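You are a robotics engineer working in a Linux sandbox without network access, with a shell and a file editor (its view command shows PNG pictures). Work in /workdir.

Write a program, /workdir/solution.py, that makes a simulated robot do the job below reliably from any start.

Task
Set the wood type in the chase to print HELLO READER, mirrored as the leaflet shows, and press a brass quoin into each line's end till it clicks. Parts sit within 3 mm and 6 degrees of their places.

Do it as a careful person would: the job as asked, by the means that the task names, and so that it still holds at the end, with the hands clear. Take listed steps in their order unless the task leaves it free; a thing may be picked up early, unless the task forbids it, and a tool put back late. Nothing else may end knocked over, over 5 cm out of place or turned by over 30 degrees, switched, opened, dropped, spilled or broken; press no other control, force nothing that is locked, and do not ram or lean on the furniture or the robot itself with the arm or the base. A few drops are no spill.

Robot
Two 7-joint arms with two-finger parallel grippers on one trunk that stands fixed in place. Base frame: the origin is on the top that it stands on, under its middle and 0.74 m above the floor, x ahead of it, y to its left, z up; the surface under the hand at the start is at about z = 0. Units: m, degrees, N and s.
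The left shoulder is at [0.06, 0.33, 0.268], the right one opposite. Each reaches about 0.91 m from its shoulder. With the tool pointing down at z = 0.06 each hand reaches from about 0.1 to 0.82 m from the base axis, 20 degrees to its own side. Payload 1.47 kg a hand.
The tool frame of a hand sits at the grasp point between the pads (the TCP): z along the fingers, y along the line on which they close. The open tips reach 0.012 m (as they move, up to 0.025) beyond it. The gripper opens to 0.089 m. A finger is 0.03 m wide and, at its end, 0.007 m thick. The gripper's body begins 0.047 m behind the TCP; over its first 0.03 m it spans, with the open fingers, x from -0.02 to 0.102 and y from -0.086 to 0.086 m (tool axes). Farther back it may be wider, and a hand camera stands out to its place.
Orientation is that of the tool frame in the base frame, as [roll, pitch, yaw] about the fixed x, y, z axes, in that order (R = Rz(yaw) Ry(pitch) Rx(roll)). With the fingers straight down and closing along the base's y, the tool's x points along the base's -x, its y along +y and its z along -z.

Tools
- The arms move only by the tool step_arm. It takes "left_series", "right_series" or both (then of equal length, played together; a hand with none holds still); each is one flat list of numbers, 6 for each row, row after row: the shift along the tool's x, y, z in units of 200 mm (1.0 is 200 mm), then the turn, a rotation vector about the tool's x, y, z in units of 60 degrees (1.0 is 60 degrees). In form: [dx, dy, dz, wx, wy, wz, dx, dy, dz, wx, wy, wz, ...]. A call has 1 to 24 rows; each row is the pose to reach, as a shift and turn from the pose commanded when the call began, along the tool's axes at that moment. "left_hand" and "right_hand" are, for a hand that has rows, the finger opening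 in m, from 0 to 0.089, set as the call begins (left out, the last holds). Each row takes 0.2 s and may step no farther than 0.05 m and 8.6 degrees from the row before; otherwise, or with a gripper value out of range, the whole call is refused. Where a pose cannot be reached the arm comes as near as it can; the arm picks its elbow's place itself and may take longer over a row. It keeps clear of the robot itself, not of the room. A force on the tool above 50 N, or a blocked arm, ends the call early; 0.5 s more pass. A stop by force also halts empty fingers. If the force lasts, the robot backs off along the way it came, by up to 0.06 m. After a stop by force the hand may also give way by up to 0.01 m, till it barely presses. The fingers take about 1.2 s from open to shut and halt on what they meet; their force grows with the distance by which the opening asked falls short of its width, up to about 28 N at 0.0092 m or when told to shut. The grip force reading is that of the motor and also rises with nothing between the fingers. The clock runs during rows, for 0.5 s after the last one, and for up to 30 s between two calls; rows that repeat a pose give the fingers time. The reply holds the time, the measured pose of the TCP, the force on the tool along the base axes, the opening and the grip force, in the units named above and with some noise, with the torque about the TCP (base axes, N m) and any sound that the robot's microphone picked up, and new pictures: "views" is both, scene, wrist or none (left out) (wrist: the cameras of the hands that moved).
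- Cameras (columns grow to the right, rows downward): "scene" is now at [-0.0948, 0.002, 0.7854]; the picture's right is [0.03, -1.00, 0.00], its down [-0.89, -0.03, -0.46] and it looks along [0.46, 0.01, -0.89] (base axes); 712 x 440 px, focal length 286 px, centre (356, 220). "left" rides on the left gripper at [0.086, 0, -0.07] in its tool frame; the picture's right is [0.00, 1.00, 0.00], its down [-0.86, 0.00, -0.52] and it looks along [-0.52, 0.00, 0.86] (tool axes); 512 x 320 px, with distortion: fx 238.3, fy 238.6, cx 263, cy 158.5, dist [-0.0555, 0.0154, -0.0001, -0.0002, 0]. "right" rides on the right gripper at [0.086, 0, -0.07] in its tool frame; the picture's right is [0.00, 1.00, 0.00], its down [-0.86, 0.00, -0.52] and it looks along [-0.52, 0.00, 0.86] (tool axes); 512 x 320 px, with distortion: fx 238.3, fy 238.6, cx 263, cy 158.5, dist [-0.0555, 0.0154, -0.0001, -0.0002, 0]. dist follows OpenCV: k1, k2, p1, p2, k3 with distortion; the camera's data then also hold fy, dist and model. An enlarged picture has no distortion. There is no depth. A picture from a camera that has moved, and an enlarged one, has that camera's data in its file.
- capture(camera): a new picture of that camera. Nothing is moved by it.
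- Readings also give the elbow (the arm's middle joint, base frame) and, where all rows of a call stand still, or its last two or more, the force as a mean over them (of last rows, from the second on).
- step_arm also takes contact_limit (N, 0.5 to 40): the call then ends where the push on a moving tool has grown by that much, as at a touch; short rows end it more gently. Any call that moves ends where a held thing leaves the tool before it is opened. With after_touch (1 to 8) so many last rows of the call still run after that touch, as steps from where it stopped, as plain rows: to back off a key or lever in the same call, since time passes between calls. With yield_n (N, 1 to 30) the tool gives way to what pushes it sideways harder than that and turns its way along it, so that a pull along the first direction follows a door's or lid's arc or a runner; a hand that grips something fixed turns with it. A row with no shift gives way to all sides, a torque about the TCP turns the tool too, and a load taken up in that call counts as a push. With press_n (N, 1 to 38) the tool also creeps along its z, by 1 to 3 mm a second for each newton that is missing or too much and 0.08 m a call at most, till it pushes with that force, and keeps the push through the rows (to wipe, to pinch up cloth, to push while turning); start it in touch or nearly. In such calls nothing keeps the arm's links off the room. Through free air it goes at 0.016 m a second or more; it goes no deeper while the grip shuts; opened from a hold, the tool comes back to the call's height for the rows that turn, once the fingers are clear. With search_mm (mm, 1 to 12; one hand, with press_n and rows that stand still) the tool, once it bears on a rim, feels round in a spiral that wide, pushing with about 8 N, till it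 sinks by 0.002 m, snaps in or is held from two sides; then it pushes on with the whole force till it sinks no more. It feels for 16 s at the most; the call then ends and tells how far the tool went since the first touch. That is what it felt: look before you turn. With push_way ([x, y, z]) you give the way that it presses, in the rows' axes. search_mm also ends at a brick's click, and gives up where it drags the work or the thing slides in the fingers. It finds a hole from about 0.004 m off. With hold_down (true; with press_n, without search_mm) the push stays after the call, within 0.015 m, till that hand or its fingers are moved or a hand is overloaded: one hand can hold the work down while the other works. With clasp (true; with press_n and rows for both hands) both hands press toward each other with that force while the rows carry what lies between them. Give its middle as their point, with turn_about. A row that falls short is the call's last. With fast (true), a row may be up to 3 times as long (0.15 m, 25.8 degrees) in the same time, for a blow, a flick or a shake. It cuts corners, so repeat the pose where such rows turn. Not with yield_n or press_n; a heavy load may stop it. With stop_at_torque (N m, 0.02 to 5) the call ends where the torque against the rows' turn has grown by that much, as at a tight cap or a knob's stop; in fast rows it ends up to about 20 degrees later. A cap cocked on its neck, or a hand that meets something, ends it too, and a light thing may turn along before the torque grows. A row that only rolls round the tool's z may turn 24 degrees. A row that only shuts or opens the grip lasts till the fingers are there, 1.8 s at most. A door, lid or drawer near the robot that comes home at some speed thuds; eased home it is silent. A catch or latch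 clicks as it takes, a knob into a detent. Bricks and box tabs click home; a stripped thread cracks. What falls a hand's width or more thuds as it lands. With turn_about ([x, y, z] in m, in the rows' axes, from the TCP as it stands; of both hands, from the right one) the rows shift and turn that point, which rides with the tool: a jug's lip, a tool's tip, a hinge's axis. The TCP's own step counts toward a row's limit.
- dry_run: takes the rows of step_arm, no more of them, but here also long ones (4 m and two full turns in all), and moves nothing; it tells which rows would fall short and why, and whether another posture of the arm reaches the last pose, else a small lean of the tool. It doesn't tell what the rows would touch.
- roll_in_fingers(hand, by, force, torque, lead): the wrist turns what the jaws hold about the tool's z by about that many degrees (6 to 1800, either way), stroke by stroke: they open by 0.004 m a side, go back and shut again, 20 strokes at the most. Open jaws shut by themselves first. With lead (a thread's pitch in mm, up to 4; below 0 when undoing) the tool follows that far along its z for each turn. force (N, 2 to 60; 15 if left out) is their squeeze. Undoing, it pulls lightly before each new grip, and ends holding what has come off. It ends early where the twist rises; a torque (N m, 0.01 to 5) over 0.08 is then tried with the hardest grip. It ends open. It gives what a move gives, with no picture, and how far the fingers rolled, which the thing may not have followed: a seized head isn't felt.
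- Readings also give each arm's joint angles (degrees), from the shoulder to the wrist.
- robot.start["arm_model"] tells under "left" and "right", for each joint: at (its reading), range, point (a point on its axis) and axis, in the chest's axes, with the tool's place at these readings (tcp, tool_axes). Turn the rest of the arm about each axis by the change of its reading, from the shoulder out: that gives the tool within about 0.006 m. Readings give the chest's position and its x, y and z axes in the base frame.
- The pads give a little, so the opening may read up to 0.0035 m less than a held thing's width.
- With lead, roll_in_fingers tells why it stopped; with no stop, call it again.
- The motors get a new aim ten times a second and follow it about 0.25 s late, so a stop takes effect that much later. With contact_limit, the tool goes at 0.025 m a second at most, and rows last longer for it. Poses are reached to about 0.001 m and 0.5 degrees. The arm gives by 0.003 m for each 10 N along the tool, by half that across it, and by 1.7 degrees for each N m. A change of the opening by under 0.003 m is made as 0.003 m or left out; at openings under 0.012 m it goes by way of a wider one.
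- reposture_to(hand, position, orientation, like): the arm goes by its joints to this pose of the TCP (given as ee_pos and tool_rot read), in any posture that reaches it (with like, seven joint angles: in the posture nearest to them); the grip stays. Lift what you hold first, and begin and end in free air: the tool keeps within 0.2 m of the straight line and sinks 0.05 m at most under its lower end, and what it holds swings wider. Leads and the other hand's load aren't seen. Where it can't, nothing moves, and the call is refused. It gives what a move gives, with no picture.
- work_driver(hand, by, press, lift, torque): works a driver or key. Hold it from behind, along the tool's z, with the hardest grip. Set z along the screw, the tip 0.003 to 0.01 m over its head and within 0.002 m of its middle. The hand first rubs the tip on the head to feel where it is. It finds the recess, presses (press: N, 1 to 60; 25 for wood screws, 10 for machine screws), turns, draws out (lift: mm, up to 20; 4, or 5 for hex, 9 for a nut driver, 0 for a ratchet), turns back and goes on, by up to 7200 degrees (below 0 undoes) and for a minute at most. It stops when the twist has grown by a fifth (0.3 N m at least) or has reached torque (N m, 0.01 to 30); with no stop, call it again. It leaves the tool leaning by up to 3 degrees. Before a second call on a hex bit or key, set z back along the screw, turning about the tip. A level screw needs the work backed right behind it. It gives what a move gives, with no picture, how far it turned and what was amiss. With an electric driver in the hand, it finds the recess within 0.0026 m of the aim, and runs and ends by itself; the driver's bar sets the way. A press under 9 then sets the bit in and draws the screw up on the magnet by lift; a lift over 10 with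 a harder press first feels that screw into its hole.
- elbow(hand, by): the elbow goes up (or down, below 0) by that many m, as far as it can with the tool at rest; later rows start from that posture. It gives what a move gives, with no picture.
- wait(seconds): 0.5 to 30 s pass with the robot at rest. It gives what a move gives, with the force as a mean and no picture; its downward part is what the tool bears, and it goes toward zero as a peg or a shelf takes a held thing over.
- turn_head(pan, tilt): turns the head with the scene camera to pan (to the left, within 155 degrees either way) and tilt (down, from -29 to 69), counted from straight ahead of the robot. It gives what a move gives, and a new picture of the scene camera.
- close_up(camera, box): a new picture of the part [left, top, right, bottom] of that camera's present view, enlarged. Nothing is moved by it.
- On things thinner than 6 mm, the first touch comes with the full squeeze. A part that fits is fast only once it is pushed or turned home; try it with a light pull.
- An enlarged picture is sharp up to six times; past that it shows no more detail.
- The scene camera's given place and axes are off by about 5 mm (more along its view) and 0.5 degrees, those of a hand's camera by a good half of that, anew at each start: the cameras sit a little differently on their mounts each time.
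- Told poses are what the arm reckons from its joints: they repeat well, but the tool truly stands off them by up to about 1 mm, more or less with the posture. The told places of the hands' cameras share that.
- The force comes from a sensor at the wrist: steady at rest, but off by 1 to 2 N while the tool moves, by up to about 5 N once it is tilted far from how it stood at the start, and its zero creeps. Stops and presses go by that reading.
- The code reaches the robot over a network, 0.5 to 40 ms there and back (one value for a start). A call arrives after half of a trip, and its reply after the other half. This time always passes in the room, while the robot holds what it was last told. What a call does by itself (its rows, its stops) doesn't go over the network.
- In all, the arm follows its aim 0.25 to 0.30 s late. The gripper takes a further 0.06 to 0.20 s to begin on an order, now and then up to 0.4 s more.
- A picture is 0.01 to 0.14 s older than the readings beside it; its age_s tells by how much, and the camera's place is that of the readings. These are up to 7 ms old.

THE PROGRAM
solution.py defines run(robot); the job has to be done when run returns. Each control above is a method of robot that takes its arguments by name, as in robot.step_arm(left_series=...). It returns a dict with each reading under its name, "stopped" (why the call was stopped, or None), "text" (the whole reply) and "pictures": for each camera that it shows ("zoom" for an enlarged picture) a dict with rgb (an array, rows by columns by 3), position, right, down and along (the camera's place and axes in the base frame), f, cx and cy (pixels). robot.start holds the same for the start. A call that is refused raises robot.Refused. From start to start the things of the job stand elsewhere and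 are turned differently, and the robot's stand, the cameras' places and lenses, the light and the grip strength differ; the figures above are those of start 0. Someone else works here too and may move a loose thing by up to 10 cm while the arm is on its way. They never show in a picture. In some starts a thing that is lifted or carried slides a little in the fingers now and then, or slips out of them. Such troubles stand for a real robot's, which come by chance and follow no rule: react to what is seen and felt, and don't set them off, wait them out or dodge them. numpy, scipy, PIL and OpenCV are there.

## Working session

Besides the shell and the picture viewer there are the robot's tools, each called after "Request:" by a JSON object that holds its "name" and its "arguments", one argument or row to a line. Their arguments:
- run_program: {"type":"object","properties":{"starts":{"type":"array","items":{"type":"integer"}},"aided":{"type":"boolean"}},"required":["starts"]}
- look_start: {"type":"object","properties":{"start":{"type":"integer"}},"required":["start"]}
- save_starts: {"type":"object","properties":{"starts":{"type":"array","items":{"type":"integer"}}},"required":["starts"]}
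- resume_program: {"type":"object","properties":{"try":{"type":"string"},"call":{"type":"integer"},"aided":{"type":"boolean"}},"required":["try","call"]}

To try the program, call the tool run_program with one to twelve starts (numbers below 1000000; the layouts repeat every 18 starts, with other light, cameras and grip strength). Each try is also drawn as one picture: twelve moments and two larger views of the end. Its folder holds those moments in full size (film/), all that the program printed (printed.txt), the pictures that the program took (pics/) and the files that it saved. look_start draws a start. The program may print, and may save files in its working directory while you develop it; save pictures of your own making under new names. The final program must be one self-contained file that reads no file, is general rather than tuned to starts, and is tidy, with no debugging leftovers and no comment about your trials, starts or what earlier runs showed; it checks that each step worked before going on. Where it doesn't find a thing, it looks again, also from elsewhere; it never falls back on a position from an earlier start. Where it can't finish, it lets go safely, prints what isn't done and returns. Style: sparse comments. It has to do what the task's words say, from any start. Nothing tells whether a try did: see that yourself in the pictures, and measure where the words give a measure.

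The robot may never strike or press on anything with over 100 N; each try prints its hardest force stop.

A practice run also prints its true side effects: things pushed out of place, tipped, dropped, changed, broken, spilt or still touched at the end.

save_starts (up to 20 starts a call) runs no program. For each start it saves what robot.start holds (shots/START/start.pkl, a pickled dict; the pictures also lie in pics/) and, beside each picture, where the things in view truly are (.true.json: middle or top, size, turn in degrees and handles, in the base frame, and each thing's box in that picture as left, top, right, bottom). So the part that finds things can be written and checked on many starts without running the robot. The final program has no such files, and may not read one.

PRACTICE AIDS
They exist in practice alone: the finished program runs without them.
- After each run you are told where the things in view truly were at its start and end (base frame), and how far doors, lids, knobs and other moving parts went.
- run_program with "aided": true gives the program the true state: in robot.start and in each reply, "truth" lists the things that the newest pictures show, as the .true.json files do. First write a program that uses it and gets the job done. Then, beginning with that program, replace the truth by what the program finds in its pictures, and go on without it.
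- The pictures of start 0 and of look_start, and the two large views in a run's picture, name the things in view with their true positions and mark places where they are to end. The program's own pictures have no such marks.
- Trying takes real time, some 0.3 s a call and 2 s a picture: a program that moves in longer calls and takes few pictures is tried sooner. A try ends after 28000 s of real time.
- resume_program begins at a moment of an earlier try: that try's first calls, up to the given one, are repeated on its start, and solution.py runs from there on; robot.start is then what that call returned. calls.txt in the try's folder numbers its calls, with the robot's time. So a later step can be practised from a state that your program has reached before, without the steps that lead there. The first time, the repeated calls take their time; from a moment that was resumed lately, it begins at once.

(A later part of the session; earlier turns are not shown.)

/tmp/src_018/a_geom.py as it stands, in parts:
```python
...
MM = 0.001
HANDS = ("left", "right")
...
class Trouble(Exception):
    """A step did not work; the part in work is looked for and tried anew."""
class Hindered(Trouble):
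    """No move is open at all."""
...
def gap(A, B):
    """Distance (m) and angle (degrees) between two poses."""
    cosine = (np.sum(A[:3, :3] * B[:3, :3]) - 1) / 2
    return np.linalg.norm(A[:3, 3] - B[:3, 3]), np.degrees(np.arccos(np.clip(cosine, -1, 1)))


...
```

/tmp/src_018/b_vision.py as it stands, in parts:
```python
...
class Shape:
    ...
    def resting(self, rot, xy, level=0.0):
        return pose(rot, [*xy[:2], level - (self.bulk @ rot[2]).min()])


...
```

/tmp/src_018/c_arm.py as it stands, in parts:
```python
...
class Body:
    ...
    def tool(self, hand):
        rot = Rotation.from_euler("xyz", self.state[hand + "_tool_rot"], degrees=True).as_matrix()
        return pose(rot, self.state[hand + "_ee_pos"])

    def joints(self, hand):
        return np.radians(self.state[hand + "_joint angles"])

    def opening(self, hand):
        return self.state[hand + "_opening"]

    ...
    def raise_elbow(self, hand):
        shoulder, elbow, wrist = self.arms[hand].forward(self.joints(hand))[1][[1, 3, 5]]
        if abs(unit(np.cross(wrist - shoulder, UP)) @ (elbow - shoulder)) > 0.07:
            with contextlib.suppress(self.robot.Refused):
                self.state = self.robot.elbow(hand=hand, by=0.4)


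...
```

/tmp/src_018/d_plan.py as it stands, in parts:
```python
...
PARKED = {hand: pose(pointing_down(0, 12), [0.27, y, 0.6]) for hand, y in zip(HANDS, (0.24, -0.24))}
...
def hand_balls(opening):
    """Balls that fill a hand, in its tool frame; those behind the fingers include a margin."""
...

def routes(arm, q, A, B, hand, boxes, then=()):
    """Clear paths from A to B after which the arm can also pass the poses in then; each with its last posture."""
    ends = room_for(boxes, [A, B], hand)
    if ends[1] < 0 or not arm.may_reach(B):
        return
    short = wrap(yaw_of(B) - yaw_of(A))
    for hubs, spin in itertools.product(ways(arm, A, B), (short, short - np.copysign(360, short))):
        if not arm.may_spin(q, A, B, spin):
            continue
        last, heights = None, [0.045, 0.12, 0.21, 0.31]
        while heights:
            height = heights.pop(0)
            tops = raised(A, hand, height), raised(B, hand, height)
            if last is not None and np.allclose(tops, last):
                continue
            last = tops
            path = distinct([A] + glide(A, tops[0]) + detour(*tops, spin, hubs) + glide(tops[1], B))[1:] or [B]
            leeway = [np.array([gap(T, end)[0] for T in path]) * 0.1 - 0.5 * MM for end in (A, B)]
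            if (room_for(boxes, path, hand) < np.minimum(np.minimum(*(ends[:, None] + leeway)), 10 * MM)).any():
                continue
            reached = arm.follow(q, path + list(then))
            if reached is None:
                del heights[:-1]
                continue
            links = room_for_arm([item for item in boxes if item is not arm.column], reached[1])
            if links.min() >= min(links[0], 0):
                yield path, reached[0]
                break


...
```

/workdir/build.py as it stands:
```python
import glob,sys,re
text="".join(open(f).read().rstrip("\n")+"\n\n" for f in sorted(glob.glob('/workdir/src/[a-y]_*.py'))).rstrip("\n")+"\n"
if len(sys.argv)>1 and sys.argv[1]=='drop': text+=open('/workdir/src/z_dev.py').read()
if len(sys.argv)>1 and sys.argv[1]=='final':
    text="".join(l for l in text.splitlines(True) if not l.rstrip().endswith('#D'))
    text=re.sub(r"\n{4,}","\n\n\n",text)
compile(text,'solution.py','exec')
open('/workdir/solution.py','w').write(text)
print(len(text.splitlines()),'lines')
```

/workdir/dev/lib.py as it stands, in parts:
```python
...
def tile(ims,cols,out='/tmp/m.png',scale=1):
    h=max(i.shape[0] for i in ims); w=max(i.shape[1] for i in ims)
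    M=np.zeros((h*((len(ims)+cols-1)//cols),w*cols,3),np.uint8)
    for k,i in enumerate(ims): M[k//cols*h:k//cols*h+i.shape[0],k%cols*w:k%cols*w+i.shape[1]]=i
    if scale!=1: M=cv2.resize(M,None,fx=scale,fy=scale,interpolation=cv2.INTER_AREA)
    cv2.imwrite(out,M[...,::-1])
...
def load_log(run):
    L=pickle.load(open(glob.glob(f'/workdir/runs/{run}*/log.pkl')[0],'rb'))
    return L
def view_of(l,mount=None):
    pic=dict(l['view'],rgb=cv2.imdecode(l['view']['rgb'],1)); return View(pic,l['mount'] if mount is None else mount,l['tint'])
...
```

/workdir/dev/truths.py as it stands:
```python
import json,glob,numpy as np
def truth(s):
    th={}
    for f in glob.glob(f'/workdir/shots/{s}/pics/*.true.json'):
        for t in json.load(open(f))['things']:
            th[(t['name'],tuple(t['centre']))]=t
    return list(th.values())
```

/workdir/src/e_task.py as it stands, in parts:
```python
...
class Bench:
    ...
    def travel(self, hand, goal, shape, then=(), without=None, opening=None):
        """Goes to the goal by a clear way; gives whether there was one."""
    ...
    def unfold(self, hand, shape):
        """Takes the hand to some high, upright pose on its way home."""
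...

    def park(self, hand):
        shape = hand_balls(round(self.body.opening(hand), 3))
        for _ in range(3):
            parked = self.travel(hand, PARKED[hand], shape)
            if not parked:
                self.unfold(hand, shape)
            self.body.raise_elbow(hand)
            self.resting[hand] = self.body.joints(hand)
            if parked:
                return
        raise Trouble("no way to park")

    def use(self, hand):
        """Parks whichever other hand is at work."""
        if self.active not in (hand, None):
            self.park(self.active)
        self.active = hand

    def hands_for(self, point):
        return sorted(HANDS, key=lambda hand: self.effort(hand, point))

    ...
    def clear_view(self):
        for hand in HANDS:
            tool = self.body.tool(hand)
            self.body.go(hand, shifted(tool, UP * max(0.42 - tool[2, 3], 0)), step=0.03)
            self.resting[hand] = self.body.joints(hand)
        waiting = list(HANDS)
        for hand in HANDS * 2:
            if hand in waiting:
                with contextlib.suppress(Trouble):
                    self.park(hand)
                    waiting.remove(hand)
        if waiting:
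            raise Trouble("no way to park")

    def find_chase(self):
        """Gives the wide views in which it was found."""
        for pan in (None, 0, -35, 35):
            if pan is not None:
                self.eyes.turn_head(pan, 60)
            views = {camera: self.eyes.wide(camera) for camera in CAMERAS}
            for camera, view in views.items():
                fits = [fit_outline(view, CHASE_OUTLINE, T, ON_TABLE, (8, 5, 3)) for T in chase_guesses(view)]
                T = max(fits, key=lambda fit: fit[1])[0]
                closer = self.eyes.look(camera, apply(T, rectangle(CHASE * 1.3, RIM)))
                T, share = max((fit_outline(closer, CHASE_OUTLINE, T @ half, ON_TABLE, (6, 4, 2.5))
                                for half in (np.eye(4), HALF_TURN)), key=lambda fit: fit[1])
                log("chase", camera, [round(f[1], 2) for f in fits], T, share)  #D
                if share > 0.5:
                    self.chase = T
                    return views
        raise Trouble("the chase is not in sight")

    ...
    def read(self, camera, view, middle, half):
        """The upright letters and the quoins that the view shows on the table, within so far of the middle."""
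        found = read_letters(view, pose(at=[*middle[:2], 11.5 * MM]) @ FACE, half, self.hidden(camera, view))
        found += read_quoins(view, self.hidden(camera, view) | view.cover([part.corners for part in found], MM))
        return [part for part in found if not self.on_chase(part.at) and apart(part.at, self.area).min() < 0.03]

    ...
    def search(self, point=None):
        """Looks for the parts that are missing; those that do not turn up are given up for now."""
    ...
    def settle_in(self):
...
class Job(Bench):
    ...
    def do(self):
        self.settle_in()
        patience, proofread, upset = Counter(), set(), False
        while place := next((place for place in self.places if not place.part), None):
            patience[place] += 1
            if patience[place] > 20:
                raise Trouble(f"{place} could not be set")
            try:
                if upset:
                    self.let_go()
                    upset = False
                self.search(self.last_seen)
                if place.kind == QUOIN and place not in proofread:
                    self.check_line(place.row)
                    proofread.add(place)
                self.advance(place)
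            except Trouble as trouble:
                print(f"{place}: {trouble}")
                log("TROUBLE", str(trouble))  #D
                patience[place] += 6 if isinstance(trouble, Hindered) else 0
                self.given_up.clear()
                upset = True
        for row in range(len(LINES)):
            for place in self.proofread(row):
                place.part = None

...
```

```bash
cd /workdir; python - <<'E'
def sub(path, old, new):
    s=open(path).read(); assert s.count(old)==1,(path,old,s.count(old)); open(path,'w').write(s.replace(old,new))
sub('src/c_arm.py','(elbow - shoulder)) > 0.07','(elbow - shoulder)) > 0.03')
sub('src/d_plan.py','''            leeway = [np.array([gap(T, end)[0] for T in path]) * 0.1 - 0.5 * MM for end in (A, B)]
''','''            leeway = [[strayed(T, end) * 0.1 - 0.5 * MM for T in path] for end in (A, B)]
''')
sub('src/d_plan.py','''def routes(arm,''','''def strayed(T, end):
    """How far a pose lies from a path's end; a straight lift counts little."""
    return np.linalg.norm((T - end)[:3, 3] * [1, 1, 0.1]) + gap(T, end)[1] / 600


def routes(arm,''')
s=open('src/e_task.py').read()
a=s.index('    def park(self'); b=s.index('    def hands_for(')
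s=s[:a]+'''    def park(self, hand):
        shape = hand_balls(round(self.body.opening(hand), 3))
        for _ in range(3):
            parked = self.travel(hand, PARKED[hand], shape)
            if not parked:
                self.unfold(hand, shape)
            self.body.raise_elbow(hand)
            self.resting[hand] = self.body.joints(hand)
            if parked:
                return

    def use(self, hand):
        """Parks the hands but this one."""
        for idle in HANDS:
            if idle != hand and gap(self.body.tool(idle), PARKED[idle])[0] > 0.02:
                self.park(idle)
        self.active = hand

'''+s[b:]
a=s.index('        waiting = list(HANDS)'); b=s.index('    def find_chase(')
s=s[:a]+'''        for _ in HANDS:
            self.use(None)

'''+s[b:]
s=s.replace('raise Trouble("the chase is not in sight")','raise Hindered("the chase is not in sight")')
s=s.replace('''        self.settle_in()
        patience,''','''        patience,''')
s=s.replace('''                    upset = False
                self.search(self.last_seen)''','''                    upset = False
                if self.spots is None:
                    self.settle_in()
                self.search(self.last_seen)''')
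open('src/e_task.py','w').write(s)
E
cd dev;  (OYAW=42 timeout 570 python plan_test.py 2 3 15 16 0 1 4 5 6 > /tmp/mockA.txt 2>&1 &) ; OYAW=42 timeout 560 python plan_test.py 7 8 9 10 12 13 14 17 > /tmp/mockB.txt 2>&1; sleep 20; cut -c1-200 /tmp/mockA.txt /tmp/mockB.txt; grep -c "NOWAY to park" /tmp/mock/trace.txt
```

```text
2 l[135, 45, -45] r[-45, 45, 135] Hl Er Lr Lr Or qr*-20 qr Rr Er Ar Dr Er*0 Er Rl qr*-20 qr | 18s calls 180 sim 349
3 l[135, 45, -45] r[-45, 45, 135] Hl El Ll Lr Ol*0 (17s) Ol qr*-20 qr Rr Er Al Dl El Rl qr*-20 qr | 37s calls 189 sim 382
15 l[134, 44, -46] r[-46, 44, 134] Hl El Ll Ll*-10 Ll Ol qr*-20 (7s) qr Rr Er Ar Dr El*-10 El Rr qr*-20 qr | 30s calls 197 sim 406
   mock: unreachable ['advance', 'pick', 'go', 'follow', 'step'] 5 6 [ 39. -30. -32. 177. -29.  33. -57.] [ 0.27 -0.26  0.04]
the O of HELLO: the fingers met something
16 l[134, 44, -46] r[-46, 44, 134] Hl*-10 Hl El Ll Lr Or Or ql*-28 ql Rl Er Ar Dl Er Rr qr*0 qr*-20 ql*10 (12s) ql | 42s calls 222 sim 450
0 l[90, 0, -90] r[-90, 0, 90] Hl El Ll Ll Or*-10 Or qr*0 qr*-20 qr Rr Er Ar Dr Er Rr*0 Rr ql*-20 (7s) ql | 21s calls 204 sim 418
1 l[90, 0, 270] r[270, 0, 90] Hl El Ll Ll Ol ql*-20 qr Rr Er Ar Dr Er Rl ql*0 ql*-20 qr | 22s calls 190 sim 380
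   mock: unreachable ['advance', 'set_down', 'go', 'follow', 'step'] 6 7 [  38.   18.  -13.  153.   74.   68. -171.] [0.2  0.07 0.02]
7 l[90, 0, 270] r[270, 0, 90] Hr Er Lr Lr Or qr*-10 (6s) qr*0 ql*-20 (6s) ql Rl El Al Dl El Rr*-20 Rr qr*-20 qr | 33s calls 197 sim 367
8 l[89, -1, 269] r[269, -1, 89] Hl El Ll Ll Ol ql*-20 ql Rl Er Ar Dr Er*-10 Er Rr qr*-20 qr | 14s calls 178 sim 339
9 l[90, 0, -90] r[-90, 0, 90] Hl El Ll Lr Or ql*54 ql Rl El Al Dl El Rr*-20 Rr qr*-20 qr | 24s calls 187 sim 366
10 l[90, 0, 270] r[270, 0, 90] Hl El Ll Ll Oln ql*-20 ql Rl El Al Dl El Rr qr*-20 qr | 16s calls 177 sim 361
12 l[89, -1, 269] r[269, 89, 169] Hl NOWAY Er Lr Lr Or*0 Or ql*-20n ql Rl*0 Rl Er Al Dl Er Rr*0 Rr qr*0 qr*-20 qr | 22s calls 221 sim 448
13 l[90, 0, -90] r[-90, 0, 90] Hl El Ll Ll Ol qr*-20 (7s) qr Rr Er Ar Dl Eln Rl ql*-20 ql | 17s calls 174 sim 332
   mock: unreachable ['advance', 'set_down', 'go', 'follow', 'step'] 6 7 [  30.   18.   -9.  152.   69.   68. -170.] [ 0.21 -0.08  0.02]
   mock: unreachable ['set_down', 'set_down', 'go', 'follow', 'step'] 6 7 [ 11.  27.  54. 156. -95.  83. 170.] [ 0.33 -0.15  0.02]
14 l[90, 0, 270] r[270, 0, 90] Hr Er Lr Lr Or ql*-20 ql Rl El Al Dl Er Rr qr*-20 (9s) qr | 20s calls 178 sim 356
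17 l[90, 0, 270] r[270, 0, 90] Hl El Ll Ll Ol ql*-20 qr Rr Er Ar Dr Er*0 Er Rr qr*0 qr*-20 qr | 13s calls 190 sim 367
46
```

```bash
sleep 45; tail -4 /tmp/mockA.txt | cut -c1-200; cd /workdir; python build.py
```

```text
0 l[90, 0, -90] r[-90, 0, 90] Hl El Ll Ll Or*-10 Or qr*0 qr*-20 qr Rr Er Ar Dr Er Rr*0 Rr ql*-20 (7s) ql | 21s calls 204 sim 418
1 l[90, 0, 270] r[270, 0, 90] Hl El Ll Ll Ol ql*-20 qr Rr Er Ar Dr Er Rl ql*0 ql*-20 qr | 22s calls 190 sim 380
4 l[90, 0, 270] r[270, 0, 90] Hr Er Lr Lr Or ql*0 ql*-20 ql Rl El Ar Dr Er Rr qr*-20 (9s) qr | 24s calls 180 sim 350
5 l[90, 0, -90] r[-90, 0, 90] Hl El Ll Ll Or qr*0 qr*-20 qr Rr Er Ar Dr Er Rr qr*-20 qr | 21s calls 181 sim 343
1942 lines
```

Request:
{"name": "run_program", "arguments": {
  "starts": [47,128,129,141,142,131]
}}

```text
start 47: the program ran to its end; ended at 653 s after 929 calls; force stops 0; side effects: none; picture: runs/018_start47/film.png
truly, at the start (base frame, m): letter h block middle [0.269, 0.055, 0.012], turned -132.0 degrees; letter e block middle [0.159, -0.15, 0.012], turned 2.0 degrees; letter l block middle [0.387, -0.229, 0.012], turned 124.0 degrees; letter l block middle [0.506, -0.279, 0.012], turned 157.0 degrees; letter r block middle [0.596, -0.204, 0.012], turned 90.0 degrees; letter e block middle [0.357, 0.005, 0.012], turned 121.0 degrees; letter a block middle [0.201, -0.342, 0.012], turned 130.0 degrees; letter d block middle [0.188, 0.042, 0.012], turned -177.0 degrees; letter e block middle [0.194, -0.211, 0.012], turned 125.0 degrees; letter r block middle [0.086, -0.13, 0.012], turned 107.0 degrees; brass quoin middle [0.465, -0.128, 0.008], turned -74.0 degrees; brass quoin middle [0.356, -0.324, 0.008], turned 104.0 degrees; type leaflet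 middle [0.565, 0.041, 0.133], turned -44.0 degrees; blue ball bead middle [0.509, -0.426, 0.016], turned -45.0 degrees; letter f block middle [0.437, -0.362, 0.012], turned -50.0 degrees; pen end knob middle [0.543, -0.392, 0.016], turned -45.0 degrees
truly, at the end (base frame, m): letter h block middle [0.335, -0.132, 0.02], turned -45.0 degrees; letter e block middle [0.159, -0.15, 0.012], turned 2.0 degrees; letter l block middle [0.304, -0.101, 0.02], turned -45.0 degrees; letter l block middle [0.291, -0.087, 0.02], turned -45.0 degrees; letter o block middle [-0.151, 0.013, 0.012], turned 39.0 degrees; letter r block middle [0.596, -0.204, 0.012], turned 90.0 degrees; letter e block middle [0.357, 0.005, 0.012], turned 121.0 degrees; letter a block middle [0.201, -0.342, 0.012], turned 130.0 degrees; letter d block middle [0.188, 0.042, 0.012], turned -177.0 degrees; letter e block middle [0.319, -0.115, 0.02], turned -45.0 degrees; letter r block middle [0.086, -0.13, 0.012], turned 107.0 degrees; brass quoin middle [0.465, -0.128, 0.008], turned -74.0 degrees; brass quoin middle [0.356, -0.324, 0.008], turned 104.0 degrees
the E of HELLO: stopped on the way: stopped in row 7 (left hand): the held thing left the tool; the commanded pose is now the measured one
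the O of HELLO: no room to set it down
the O of HELLO: no room to set it down
the O of HELLO: no room to set it down
the O of HELLO: no room to set it down
the O of HELLO: no room to set it down
the O of HELLO: no room to set it down
the O of HELLO: no room to set it down
the O of HELLO: no room to set it down
the O of HELLO: no room to set it down
the O of HELLO: no room to set it down
the O of HELLO: no room to set it down
the O of HELLO: no room to set it down
the O of HELLO: no room to set it down
the O of HELLO: no room to set it down
the O of HELLO: no room to set it down
the O of HELLO: no room to set it down
the O of HELLO: no room to set it down
the O of HELLO: no room to set it down
the O of HELLO: no room to set it down
the O of HELLO: no room to set it down
Stopped: the O of HELLO could not be set
Not done: the O of HELLO, the quoin of HELLO, the R of READER, the E of READER, the A of READER, the D of READER, the E of READER, the R of READER, the quoin of READER

start 128: the program ran to its end; ended at 508 s after 361 calls; force stops 0; side effects: type b1 was pushed out of place; picture: runs/018_start128/film.png
truly, at the start (base frame, m): letter h block middle [0.135, -0.208, 0.012], turned -54.0 degrees; letter e block middle [0.372, -0.072, 0.012], turned 10.0 degrees; letter l block middle [0.409, -0.031, 0.012], turned -44.0 degrees; letter l block middle [0.309, -0.373, 0.012], turned 179.0 degrees; letter o block middle [0.186, 0.002, 0.012], turned 122.0 degrees; letter r block middle [0.449, -0.108, 0.012], turned 171.0 degrees; letter e block middle [0.065, 0.134, 0.012], turned -154.0 degrees; letter a block middle [0.331, -0.456, 0.012], turned 26.0 degrees; letter d block middle [0.241, 0.089, 0.012], turned 41.0 degrees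; letter e block middle [0.39, -0.287, 0.012], turned 171.0 degrees; letter r block middle [0.21, -0.231, 0.012], turned -10.0 degrees; brass quoin middle [0.358, 0.007, 0.008], turned 69.0 degrees; brass quoin middle [0.221, -0.334, 0.008], turned 144.0 degrees; type leaflet middle [0.519, 0.047, 0.133], turned -45.0 degrees; blue ball bead middle [0.509, -0.426, 0.016], turned -45.0 degrees; letter f block middle [0.437, -0.362, 0.012], turned -50.0 degrees
truly, at the end (base frame, m): letter h block middle [0.335, -0.132, 0.02], turned -45.0 degrees; letter e block middle [0.243, -0.112, 0.02], turned -45.0 degrees; letter l block middle [0.291, -0.087, 0.02], turned -45.0 degrees; letter l block middle [0.304, -0.101, 0.02], turned -45.0 degrees; letter o block middle [0.275, -0.071, 0.02], turned -45.0 degrees; letter r block middle [0.31, -0.181, 0.02], turned -45.0 degrees; letter e block middle [0.294, -0.165, 0.02], turned -45.0 degrees; letter a block middle [0.277, -0.148, 0.02], turned -45.0 degrees; letter d block middle [0.259, -0.129, 0.02], turned -45.0 degrees; letter e block middle [0.319, -0.115, 0.02], turned -45.0 degrees; letter r block middle [0.227, -0.097, 0.02], turned -46.0 degrees; brass quoin middle [0.212, -0.082, 0.018], turned -45.0 degrees; brass quoin middle [0.26, -0.056, 0.018], turned 135.0 degrees
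the R of READER: stopped on the way: stopped in row 6 (right hand): the held thing left the tool; the commanded pose is now the measured one
the quoin of READER: stopped on the way: stopped in row 15 (left hand): the held thing left the tool; the commanded pose is now the measured one
Both lines are set and locked.

start 129: the program ran to its end; ended at 594 s after 411 calls; force stops 0; side effects: none; picture: runs/018_start129/film.png
truly, at the start (base frame, m): letter h block middle [0.114, 0.108, 0.012], turned -53.0 degrees; letter e block middle [0.215, -0.281, 0.012], turned 158.0 degrees; letter l block middle [0.368, -0.039, 0.012], turned 100.0 degrees; letter l block middle [0.281, -0.419, 0.012], turned -161.0 degrees; letter o block middle [0.006, -0.147, 0.012], turned -109.0 degrees; letter r block middle [0.243, -0.232, 0.012], turned 103.0 degrees; letter e block middle [0.3, 0.038, 0.012], turned -175.0 degrees; letter a block middle [0.272, -0.294, 0.012], turned -128.0 degrees; letter d block middle [0.251, 0.141, 0.012], turned 73.0 degrees; letter e block middle [0.494, -0.174, 0.012], turned -88.0 degrees; letter r block middle [0.24, -0.045, 0.012], turned -88.0 degrees; brass quoin middle [0.426, -0.31, 0.008], turned 47.0 degrees; brass quoin middle [0.593, -0.348, 0.008], turned -106.0 degrees; type leaflet middle [0.632, -0.082, 0.133], turned -45.0 degrees; letter f block middle [0.508, -0.433, 0.012], turned -50.0 degrees; letter p block middle [0.242, 0.023, 0.012], turned -44.0 degrees
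truly, at the end (base frame, m): letter h block middle [0.406, -0.202, 0.02], turned 135.0 degrees; letter e block middle [0.314, -0.183, 0.02], turned -45.0 degrees; letter l block middle [0.375, -0.172, 0.02], turned -45.0 degrees; letter l block middle [0.361, -0.158, 0.02], turned -45.0 degrees; letter o block middle [0.346, -0.142, 0.02], turned 135.0 degrees; letter r block middle [0.297, -0.168, 0.02], turned -45.0 degrees; letter e block middle [0.365, -0.236, 0.02], turned -45.0 degrees; letter a block middle [0.348, -0.218, 0.02], turned -45.0 degrees; letter d block middle [0.33, -0.2, 0.02], turned -45.0 degrees; letter e block middle [0.39, -0.186, 0.02], turned -45.0 degrees; letter r block middle [0.381, -0.251, 0.02], turned -45.0 degrees; brass quoin middle [0.33, -0.127, 0.018], turned 135.0 degrees; brass quoin middle [0.479, -0.27, 0.008], turned -129.0 degrees
Stopped: the quoin of READER could not be set
Not done: the quoin of READER

start 141: the program ran to its end; ended at 554 s after 380 calls; force stops 0; side effects: none; picture: runs/018_start141/film.png
truly, at the start (base frame, m): letter h block middle [0.101, -0.132, 0.012], turned 45.0 degrees; letter e block middle [0.174, -0.328, 0.012], turned -79.0 degrees; letter l block middle [0.158, 0.055, 0.012], turned 162.0 degrees; letter l block middle [0.16, -0.271, 0.012], turned 142.0 degrees; letter o block middle [0.3, -0.266, 0.012], turned -133.0 degrees; letter r block middle [0.254, -0.04, 0.012], turned -90.0 degrees; letter e block middle [0.228, -0.267, 0.012], turned 119.0 degrees; letter a block middle [0.489, -0.127, 0.012], turned 80.0 degrees; letter d block middle [0.384, -0.087, 0.012], turned 114.0 degrees; letter e block middle [0.484, -0.209, 0.012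], turned -3.0 degrees; letter r block middle [0.148, 0.132, 0.012], turned 139.0 degrees; brass quoin middle [0.355, -0.313, 0.008], turned -112.0 degrees; brass quoin middle [0.569, -0.334, 0.008], turned -29.0 degrees; type leaflet middle [0.626, -0.043, 0.133], turned -41.0 degrees; letter f block middle [0.508, -0.433, 0.012], turned -50.0 degrees; blue ball bead middle [0.58, -0.497, 0.016], turned -45.0 degrees
truly, at the end (base frame, m): letter h block middle [0.406, -0.202, 0.02], turned -45.0 degrees; letter e block middle [0.313, -0.184, 0.02], turned -45.0 degrees; letter l block middle [0.375, -0.171, 0.02], turned -45.0 degrees; letter l block middle [0.361, -0.158, 0.02], turned -45.0 degrees; letter o block middle [0.346, -0.142, 0.02], turned -45.0 degrees; letter r block middle [0.381, -0.251, 0.02], turned -45.0 degrees; letter e block middle [0.39, -0.186, 0.02], turned -45.0 degrees; letter a block middle [0.348, -0.218, 0.02], turned -45.0 degrees; letter d block middle [0.33, -0.2, 0.02], turned -45.0 degrees; letter e block middle [0.365, -0.235, 0.02], turned -45.0 degrees; letter r block middle [0.298, -0.167, 0.02], turned -45.0 degrees; brass quoin middle [0.283, -0.153, 0.018], turned 135.0 degrees; brass quoin middle [0.33, -0.127, 0.018], turned 135.0 degrees
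the R of READER: it slipped out
Both lines are set and locked.

start 142: the program ran to its end; ended at 565 s after 408 calls; force stops 0; side effects: none; picture: runs/018_start142/film.png
truly, at the start (base frame, m): letter h block middle [0.095, -0.037, 0.012], turned 127.0 degrees; letter e block middle [0.609, -0.386, 0.012], turned -152.0 degrees; letter l block middle [0.174, -0.033, 0.012], turned -176.0 degrees; letter l block middle [0.494, -0.284, 0.012], turned -113.0 degrees; letter o block middle [0.274, -0.269, 0.012], turned -87.0 degrees; letter r block middle [0.281, -0.338, 0.012], turned -96.0 degrees; letter e block middle [0.235, -0.147, 0.012], turned -46.0 degrees; letter a block middle [0.295, -0.038, 0.012], turned -173.0 degrees; letter d block middle [0.183, -0.201, 0.012], turned 9.0 degrees; letter e block middle [0.595, -0.279, 0.012], turned 109.0 degrees; letter r block middle [0.491, -0.159, 0.012], turned 41.0 degrees; brass quoin middle [0.419, -0.371, 0.008], turned -12.0 degrees; brass quoin middle [0.425, -0.113, 0.008], turned -145.0 degrees; type leaflet middle [0.539, 0.003, 0.133], turned -51.0 degrees; letter f block middle [0.508, -0.433, 0.012], turned -50.0 degrees; blue ball bead middle [0.58, -0.497, 0.016], turned -45.0 degrees
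truly, at the end (base frame, m): letter h block middle [0.095, -0.037, 0.012], turned 127.0 degrees; letter e block middle [0.609, -0.386, 0.012], turned -152.0 degrees; letter l block middle [0.174, -0.033, 0.012], turned -176.0 degrees; letter l block middle [0.494, -0.284, 0.012], turned -113.0 degrees; letter o block middle [0.274, -0.269, 0.012], turned -87.0 degrees; letter r block middle [0.281, -0.338, 0.012], turned -96.0 degrees; letter e block middle [0.235, -0.147, 0.012], turned -46.0 degrees; letter a block middle [0.295, -0.038, 0.012], turned -173.0 degrees; letter d block middle [0.183, -0.201, 0.012], turned 9.0 degrees; letter e block middle [0.595, -0.279, 0.012], turned 109.0 degrees; letter r block middle [0.491, -0.159, 0.012], turned 41.0 degrees; brass quoin middle [0.419, -0.371, 0.008], turned -12.0 degrees; brass quoin middle [0.425, -0.113, 0.008], turned -145.0 degrees; letter b block middle [0.189, -0.115, 0.012], turned -45.0 degrees; letter p block middle [0.242, 0.023, 0.012], turned -44.0 degrees
Stopped: the H of HELLO could not be set
Not done: the H of HELLO, the E of HELLO, the L of HELLO, the L of HELLO, the O of HELLO, the quoin of HELLO, the R of READER, the E of READER, the A of READER, the D of READER, the E of READER, the R of READER, the quoin of READER

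start 131: the program ran to its end; ended at 617 s after 342 calls; force stops 0; side effects: none; picture: runs/018_start131/film.png
truly, at the start (base frame, m): letter h block middle [0.211, 0.126, 0.012], turned 70.0 degrees; letter e block middle [0.389, -0.143, 0.012], turned -140.0 degrees; letter l block middle [0.43, -0.02, 0.012], turned 140.0 degrees; letter l block middle [0.213, -0.151, 0.012], turned -83.0 degrees; letter o block middle [0.192, 0.262, 0.012], turned -48.0 degrees; letter r block middle [0.209, 0.04, 0.012], turned -70.0 degrees; letter e block middle [0.397, 0.35, 0.012], turned -151.0 degrees; letter a block middle [0.472, -0.19, 0.012], turned 152.0 degrees; letter d block middle [0.301, 0.205, 0.012], turned -167.0 degrees; letter e block middle [0.419, -0.222, 0.012], turned -77.0 degrees; letter r block middle [0.416, 0.143, 0.012], turned 172.0 degrees; brass quoin middle [0.43, 0.042, 0.008], turned 170.0 degrees; brass quoin middle [0.339, -0.194, 0.008], turned 72.0 degrees; type leaflet middle [0.593, 0.112, 0.133], turned -91.0 degrees; letter p block middle [0.387, 0.245, 0.012], turned -89.0 degrees; letter b block middle [0.253, 0.185, 0.012], turned -90.0 degrees
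truly, at the end (base frame, m): letter h block middle [0.344, -0.03, 0.02], turned 90.0 degrees; letter e block middle [0.292, -0.025, 0.02], turned -90.0 degrees; letter l block middle [0.344, 0.033, 0.02], turned -90.0 degrees; letter l block middle [0.344, 0.014, 0.02], turned -90.0 degrees; letter o block middle [0.344, 0.055, 0.02], turned 90.0 degrees; letter r block middle [0.292, -0.047, 0.02], turned -90.0 degrees; letter e block middle [0.292, 0.049, 0.02], turned -90.0 degrees; letter a block middle [0.292, -0.001, 0.02], turned -90.0 degrees; letter d block middle [0.292, 0.026, 0.02], turned -90.0 degrees; letter e block middle [0.344, -0.007, 0.02], turned -90.0 degrees; letter r block middle [0.292, 0.071, 0.02], turned -90.0 degrees; brass quoin middle [0.198, 0.022, 0.01], turned 75.0 degrees; brass quoin middle [0.344, 0.077, 0.018], turned 90.0 degrees
the R of READER: stopped on the way: stopped in row 5 (left hand): the held thing left the tool; the commanded pose is now the measured one
the quoin of READER: it slipped out
the quoin of READER: no room to set it down
the quoin of READER: no room to set it down
the quoin of READER: no room to set it down
the quoin of READER: no room to set it down
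the quoin of READER: no room to set it down
the quoin of READER: no room to set it down
the quoin of READER: no room to set it down
the quoin of READER: no room to set it down
the quoin of READER: no room to set it down
the quoin of READER: no room to set it down
the quoin of READER: no room to set it down
the quoin of READER: no room to set it down
the quoin of READER: no room to set it down
the quoin of READER: no room to set it down
the quoin of READER: no room to set it down
the quoin of READER: no room to set it down
the quoin of READER: no room to set it down
the quoin of READER: no room to set it down
Stopped: the quoin of READER could not be set
Not done: the quoin of READER
```

```bash
cd /workdir; grep -n "O of HELLO" runs/018_start47/trace.txt | head -3; awk '/MOVE the O of HELLO/{f=1} f' runs/018_start47/trace.txt | head -30 | cut -c1-200; echo; echo 142; head -40 runs/018_start142/trace.txt | grep -v "scan\|travel" | cut -c1-200; tail -14 runs/018_start142/trace.txt | cut -c1-200
```

```text
113:[528 p46 t212] MOVE the O of HELLO right staging (-127.4 6.3 28.0 y46.3) lean 54 0.042 [-15.8   0.   16.5]
620:[1292 p47 t618] STOPPED the O of HELLO could not be set
[528 p46 t212] MOVE the O of HELLO right staging (-127.4 6.3 28.0 y46.3) lean 54 0.042 [-15.8   0.   16.5]
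[550 p46 t244]   travel r 7 [ 47. -38. -20. 147. -13.  70.  36.] [-0. -0. -0.  0.  0. -0. -0.] 
[553 p46 t248]   leap (-155.4 -22.9 236.8 y46.3) [150.  -9.   4. 136. -51.  80. 130.] None
[554 p46 t250]   travel r 6 [149.  16.   2. 139. -61.  64. 153.] [-0. -0.  0.  0. -0. -0.  0.] 
[555 p47 t250] hover O0.963(-116.5,18.6,11.5)
[555 p47 t250]   off 0.827 5.083 3.690
[558 p47 t254] grip 30.100 25.000 [-0.4  0.2  0.8] 0.536
[565 p47 t259]   travel r 6 [145.  -6.   8. 132. -48.  84. 131.] [ 3. -0. -3. -0. -0.  0.  0.] 
[565 p47 t259]   leap refused (330.0 -214.5 248.6 y0.0)
[568 p47 t260]   travel r 3 [142.   5.   9. 136. -52.  75. 142.] [ 2. -0. -2.  0.  0. -0. -0.] 
[568 p47 t260]   leap refused (330.0 -214.5 158.6 y0.0)
[570 p47 t261]   travel r 2 [142.  -2.  11. 134. -49.  80. 136.] [ 1. -0. -1.  0. -0. -0. -0.] 
[571 p47 t261]   leap refused (330.0 -214.5 208.6 y0.0)
[574 p47 t263]   travel r 1 [141.  -6.  12. 132. -48.  83. 131.] [ 1.  0. -1. -0.  0.  0. -0.] 
[575 p47 t263]   leap refused (330.0 -214.5 248.6 y0.0)
[577 p47 t264]   travel r 1 [140.  -2.  12. 134. -50.  80. 136.] [ 1. -0. -1.  0.  0. -0. -0.] 
[577 p47 t264]   leap refused (330.0 -214.5 158.6 y0.0)
[579 p47 t265]   travel r 1 [140.  -2.  12. 134. -49.  79. 136.] [ 0.  0. -0. -0. -0.  0. -0.] 
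[580 p47 t265]   leap refused (330.0 -214.5 208.6 y0.0)
[583 p47 t267]   travel r 1 [140.  -6.  13. 132. -48.  83. 130.] [ 1.  0. -1.  0. -0.  0.  1.] 
[584 p47 t267]   leap refused (330.0 -214.5 248.6 y0.0)
[586 p47 t269]   travel r 1 [139.  -2.  14. 134. -50.  80. 136.] [ 1. -0. -1.  0.  0. -0. -0.] 
[587 p47 t269]   leap refused (330.0 -214.5 158.6 y0.0)
[588 p47 t270]   travel r 1 [138.  -2.  14. 134. -50.  80. 136.] [ 0.  0.  0.  0.  0. -0.  0.] 
[589 p47 t270]   leap refused (330.0 -214.5 208.6 y0.0)
[594 p47 t272]   travel r 1 [138.  -6.  15. 132. -48.  83. 130.] [ 1.  0. -1. -0. -0.  1.  1.] 
[595 p47 t272]   leap refused (330.0 -214.5 248.6 y0.0)
[597 p47 t274]   travel r 1 [137.  -2.  16. 134. -49.  80. 136.] [ 1. -0. -1.  0. -0. -0. -0.] 
[597 p47 t274]   leap refused (330.0 -214.5 158.6 y0.0)
[599 p47 t275]   travel r 1 [137.  -2.  16. 134. -50.  80. 136.] [ 0.  0. -0. -0.  0.  0.  0.] 

142
[20 p4 t18] chase scene [0.79, 0.19, 0.25, 0.37] (345.0 -184.9 0.0 y-45.4) 0.880
[36 p4 t18] leaflet (-6.0 170.0 0.0 y-6.0) 1.443303
[36 p4 t18] clutter scene (721.2 -432.7 0.0 y45.0) [ 32.9  33.9 190. ]
[36 p4 t18] clutter scene (800.8 -660.7 0.0 y45.0) [ 27.6  68.9 190. ]
[36 p4 t18] clutter scene (625.3 -521.2 0.0 y45.0) [48.8 88.  28. ]
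[50 p5 t37] calibration view left (336.2 -176.1 110.9 y134.6) (354.8 -185.0 -1.5 y-44.7) 0.804
[58 p6 t47] calibration view left (333.1 -196.2 216.8 y44.6) (352.0 -186.6 -2.7 y-44.8) 0.819
[63 p7 t52] calibration view left (353.8 -193.6 110.9 y-45.4) (350.5 -184.9 -1.0 y-44.7) 0.789
[63 p7 t52] mount left (352.5 -184.9 0.0 y-44.7) [-1.9  0.2 -1.7] [ 4.1  2.6 -0.3] 0.232
[71 p8 t61] calibration view right (362.2 -193.5 109.9 y-44.7) (357.5 -183.3 4.8 y-45.0) 0.838
[75 p9 t66] calibration view right (341.1 -195.4 216.2 y45.3) (350.0 -180.6 4.5 y-45.0) 0.832
[79 p10 t70] calibration view right (342.8 -176.3 109.9 y135.3) (348.2 -184.9 4.0 y-44.9) 0.852
[79 p10 t70] mount right (352.7 -184.0 0.0 y-44.9) [3.3 0.5 5.1] [ 1.9  3.2 -0.7] 0.197
[87 p11 t76] scene mount (347.0 -185.6 -3.3 y-45.5) 0.841 [-0.5 -2.   1.5] [ 4.2 -5.1 -5.6]
[104 p11 t76] leaflet (-12.0 165.0 0.0 y-6.0) 1.7578422
[105 p11 t76] clutter scene (730.7 -430.6 0.0 y60.3) [ 34.2  32.6 190. ]
[105 p11 t76] clutter scene (816.8 -659.7 0.0 y46.4) [ 28.2  71.3 190. ]
[105 p11 t76] clutter scene (638.0 -520.5 0.0 y45.0) [49.9 88.  28. ]
[105 p11 t76] missing Counter({'E': 3, 'L': 2, 'quoin': 2, 'R': 2, 'H': 1, 'O': 1, 'A': 1, 'D': 1}) None
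[623 p214 t553]   travel l 5 [ 96. -25.  -9. 141. -16.  53.  43.] [-3.  0.  2.  0.  1. -0. -1.] 
[624 p215 t553] scan left L0.98(174,-33) B0.96(190,-114) E0.96(236,-146) A0.97(295,-36) P0.96(241,23) D0.96(184,-200) H0.92(95,-37) patches 
[625 p216 t553] scan left P0.96(241,23) L0.98(174,-33) H0.90(95,-37) patches 
[626 p216 t553] MOVE the H of HELLO left staging (99.8 -43.7 28.2 y-52.8) lean -10 0.042 [ 8.3 -0.  16.7]
[628 p216 t556]   travel l 5 [ 96.   5. -15. 138.   8.  47.  22.] [ 4.  0. -4.  0.  0. -0. -0.] 
[629 p217 t556] hover 
[629 p217 t556] STOPPED the H of HELLO could not be set
[630 p218 t556] NOWAY to park left
[634 p218 t561]   travel l 6 [ 99. -19. -13. 124.  -5.  75.  35.] [-2.  0.  2. -0.  1. -0. -1.] 
[634 p219 t561] NOWAY to park left
[637 p219 t563]   travel l 1 [ 99. -19. -13. 124.  -5.  75.  35.] [0. 0. 0. 0. 0. 0. 0.] 
[637 p220 t563] NOWAY to park left
[639 p220 t564]   travel l 1 [ 99. -19. -13. 124.  -5.  75.  35.] [0. 0. 0. 0. 0. 0. 0.] 
[639 p220 t564] END
```

```bash
cd /workdir; echo 129; awk '/MOVE the quoin of READER/{f=1} f' runs/018_start129/trace.txt | head -40 | cut -c1-180; echo 131;  awk '/MOVE the quoin of READER/{f=1} f' runs/018_start131/trace.txt | grep -v "scan " | head -50 | cut -c1-180
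```

```text
129
[562 p71 t463] MOVE the quoin of READER right staging (594.9 -351.1 30.5 y141.1) lean 0 0.032 [-22.5  -4.    0. ]
[565 p71 t469]   travel l 16 [ 33. -32.  -1.  81.  -7. 120.  28.] [ 1.  1. -0. -1. -0.  0.  0.] 
[569 p71 t474]   travel r 21 [   6.   24.   -9.  112.    5.   45. -146.] [ 1. -0. -1.  0.  1. -0. -0.] 
[570 p72 t474] hover q0.797(593.2,-349.6,8.0)
[570 p72 t474]   off 1.716 0.692 7.000
[573 p72 t478] grip 20.000 25.300 [-0.4  0.5  0.1] 0.375
[578 p72 t481]   travel r 6 [  12.    8.   -4.  138.    1.   34. -134.] [ 1.  0. -1. -0.  0.  0. -0.] 
[581 p72 t484] set down (479.6 -271.0 8.0 y50.9) 0.000 [-0.5  0.1  0.6]
[584 p72 t486] MOVE the quoin of READER right staging (487.4 -261.4 29.7 y50.9) lean -20 0.042 [-21.7   0.   12.4]
[588 p72 t491]   travel r 14 [ 24.  20.  -8. 117. -10.  60. -29.] [ 1.  0. -1.  0.  1. -0. -1.] 
[588 p73 t491] hover 
[588 p73 t491] missing Counter({'quoin': 1}) [ 0.5 -0.3  0. ]
[590 p73 t493]   travel r 6 [ 18. -14. -11. 130.  10.  52. -50.] [ 1.  0. -0.  0. -0. -0.  0.] 
[591 p74 t493] scan right q0.89(479,-271) patches (634,-474) (648,-502) (611,-552)
[592 p74 t493] MOVE the quoin of READER right staging (486.9 -261.6 29.7 y50.9) lean -20 0.042 [-21.7   0.   12.4]
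[595 p74 t497]   travel r 6 [ 24.  20.  -9. 117. -10.  60. -30.] [-3. -0.  3.  0. -1.  0.  1.] 
[595 p75 t497] hover 
[595 p75 t497] missing Counter({'quoin': 1}) [ 0.5 -0.3  0. ]
[596 p75 t498]   travel r 5 [ 18. -13. -12. 130.  10.  53. -50.] [ 1. -1. -0.  1. -0. -1.  0.] 
[597 p76 t498] scan right q0.83(479,-272) patches (633,-475) (648,-502) (610,-551)
[599 p76 t498] MOVE the quoin of READER right staging (486.6 -261.9 29.7 y50.9) lean -20 0.042 [-21.7  -0.   12.4]
[601 p76 t502]   travel r 5 [ 22.  20.  -6. 117. -11.  60. -28.] [-0. -0.  0. -0.  0.  0. -0.] 
[602 p77 t502] hover 
[602 p77 t502] missing Counter({'quoin': 1}) [ 0.5 -0.3  0. ]
[603 p77 t504]   travel r 5 [ 16. -13.  -9. 130.  10.  53. -50.] [ 0. -0. -0.  1.  0. -1. -0.] 
[604 p78 t504] scan right q0.83(479,-271) patches (633,-474) (648,-501) (611,-551)
[606 p78 t504] MOVE the quoin of READER right staging (486.6 -261.7 29.7 y50.8) lean -20 0.042 [-21.7   0.   12.4]
[609 p78 t507]   travel r 5 [ 23.  20.  -8. 117. -10.  60. -29.] [-4.  0.  4. -0. -2.  1.  1.] 
[609 p79 t507] hover 
[609 p79 t507] missing Counter({'quoin': 1}) [ 0.5 -0.3  0. ]
[611 p79 t509]   travel r 5 [ 17. -13. -11. 130.  10.  52. -49.] [ 0. -0. -0.  1. -0. -0. -0.] 
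[612 p80 t509] scan right q0.84(479,-271) patches (632,-474) (648,-502) (609,-549)
[613 p80 t509] MOVE the quoin of READER right staging (487.2 -261.9 29.7 y50.3) lean -20 0.042 [-21.7   0.   12.4]
[616 p80 t512]   travel r 6 [ 21.  20.  -6. 117. -11.  61. -28.] [ 0. -0.  0.  0. -0. -0.  0.] 
[616 p81 t512] hover 
[616 p81 t512] missing Counter({'quoin': 1}) [ 0.5 -0.3  0. ]
[618 p81 t515]   travel r 6 [ 15. -13.  -9. 130.  10.  53. -49.] [ 0. -1. -0.  1. -0. -1.  0.] 
[619 p82 t515] scan right q0.81(479,-271) patches (630,-473) (648,-502) (607,-548)
[620 p82 t515] MOVE the quoin of READER right staging (487.2 -261.5 29.7 y50.2) lean -20 0.042 [-21.7   0.   12.4]
[623 p82 t518]   travel r 5 [ 22.  20.  -7. 117. -10.  60. -28.] [-3. -0.  3. -0. -1.  1.  1.] 
131
[494 p65 t406] MOVE the quoin of READER left staging (431.2 46.6 30.5 y-99.8) lean 0 0.032 [-22.5   4.    0. ]
[496 p65 t408]   travel l 5 [ 22.  13.  15. 128.  -5.  39. -59.] [-1. -0.  1. -0. -0.  0.  0.] 
[496 p66 t408] hover q0.867(430.2,42.9,8.0)
[496 p66 t408]   off 0.432 0.145 7.000
[500 p66 t412] grip 19.900 27.200 [-0.4  0.2  1.2] 0.376
[505 p66 t417]   travel l 11 [  14.   16.   23.  128.  -10.   38. -116.] [ 0. -0. -1. -0.  0.  0. -1.] 
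[508 p66 t419] set down (438.5 51.5 8.0 y-70.0) 0.000 [-1.   0.   1.7]
[512 p66 t422] MOVE the quoin of READER left staging (442.7 39.9 29.7 y-70.0) lean -20 0.042 [-21.7   0.   12.4]
[515 p66 t426]   travel l 14 [ 34.  29.  10. 102. -15.  68. -19.] [ 0. -0. -0.  0.  0. -0. -0.] 
[516 p67 t426] hover q0.895(436.9,52.5,8.0)
[516 p67 t426]   off 1.837 0.288 3.345
[519 p67 t431] grip 30.000 24.700 [-0.5 -0.3  1.1] 0.550
[521 p67 t432]   STOP stopped in row 3 (left hand): the held thing left the tool; the commanded pose is now the measured one [-0.1 -1.   0.9]
[521 p67 t432] TROUBLE it slipped out
[523 p67 t435] missing Counter({'quoin': 1}) [0.4 0.  0.1]
[525 p67 t437]   travel l 6 [ 24.  -3.  12. 121.  11.  50. -40.] [-0. -0.  0.  0.  0.  0. -0.] 
[529 p69 t437] MOVE the quoin of READER left staging (435.2 33.4 29.7 y-72.7) lean -20 0.042 [-21.7   0.   12.4]
[533 p69 t441]   travel l 6 [ 34.  29.  12. 103. -16.  68. -20.] [-0.  0.  0. -0. -0.  0.  0.] 
[534 p70 t441] hover q0.899(431.7,46.5,8.0)
[534 p70 t441]   off 1.271 0.244 3.345
[537 p70 t445] grip 30.000 24.900 [-0.6 -0.9  1.4] 0.955
[549 p70 t454]   travel l 27 [ 68.  50. -14.  86. -30.  92. 145.] [-1. -0.  1.  0. -1.  0.  0.] 
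[553 p70 t457] set down blocked
[566 p70 t467]   travel l 40 [ 29.  42. -14. 160. -26. -86.  -1.] [-1. -0.  1.  0.  0.  1. -1.] 
[569 p70 t469] set down blocked
[574 p70 t472]   travel l 11 [ 35.  41. -16. 161. -75. -77. -19.] [ 4.  2. -3.  0.  1. -3. -0.] 
[577 p70 t475] set down blocked
[581 p70 t475] TROUBLE no room to set it down
[593 p70 t480] TROUBLE no room to set it down
[609 p70 t487] TROUBLE no room to set it down
[625 p70 t495] TROUBLE no room to set it down
[642 p70 t503] TROUBLE no room to set it down
[658 p70 t511] TROUBLE no room to set it down
[674 p70 t519] TROUBLE no room to set it down
[689 p70 t527] TROUBLE no room to set it down
[704 p70 t535] TROUBLE no room to set it down
[716 p70 t542] TROUBLE no room to set it down
[725 p70 t547] TROUBLE no room to set it down
[734 p70 t552] TROUBLE no room to set it down
[744 p70 t558] TROUBLE no room to set it down
[753 p70 t562] TROUBLE no room to set it down
[764 p70 t567] TROUBLE no room to set it down
[779 p70 t575] TROUBLE no room to set it down
[792 p70 t582] TROUBLE no room to set it down
[806 p70 t589] TROUBLE no room to set it down
[806 p70 t589] STOPPED the quoin of READER could not be set
[827 p71 t605] NOWAY to park left
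[830 p72 t608] NOWAY to park left
[835 p72 t614]   travel l 24 [ 20. -48.  17. 142.  12.  85.  17.] [-5. -2.  3.  0.  3.  1. -3.] 
[838 p72 t617]   travel l 8 [ 22. -31.   4.  80.  -4. 120.  23.] [ 0. -0. -0.  0.  0. -0.  0.] 
```

```bash
cd /workdir/dev; grep -n "MOVE\|hover" ../runs/018_start142/trace.txt | head -8 | cut -c1-170; python - <<'E'
from lib import *
L=load_log('018_start142'); A=[view_of(L[i]) for i in (216,213,214)]
L2=load_log('018_start129'); A+=[view_of(L2[i]) for i in (71,72,73)]
tile([v.rgb.astype(np.uint8) for v in A],3,scale=0.8); print([v.rgb.shape for v in A])
E
```

```text
51:[141 p31 t76] MOVE the H of HELLO left staging (101.1 -44.4 28.2 y-53.0) lean -10 0.042 [ 8.3  0.  16.7]
53:[146 p32 t100] hover 
69:[177 p44 t128] MOVE the H of HELLO left staging (100.9 -43.5 28.2 y-52.8) lean -10 0.042 [-8.3 -0.  16.7]
71:[181 p45 t134] hover 
87:[212 p57 t162] MOVE the H of HELLO left staging (101.1 -43.6 28.2 y-52.7) lean -10 0.042 [-8.3  0.  16.7]
89:[216 p58 t166] hover 
105:[247 p70 t194] MOVE the H of HELLO left staging (100.8 -43.5 28.2 y-52.8) lean -10 0.042 [-8.3  0.  16.7]
107:[252 p71 t199] hover 
[(320, 512, 3), (320, 512, 3), (320, 512, 3), (320, 512, 3), (320, 512, 3), (320, 512, 3)]
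```

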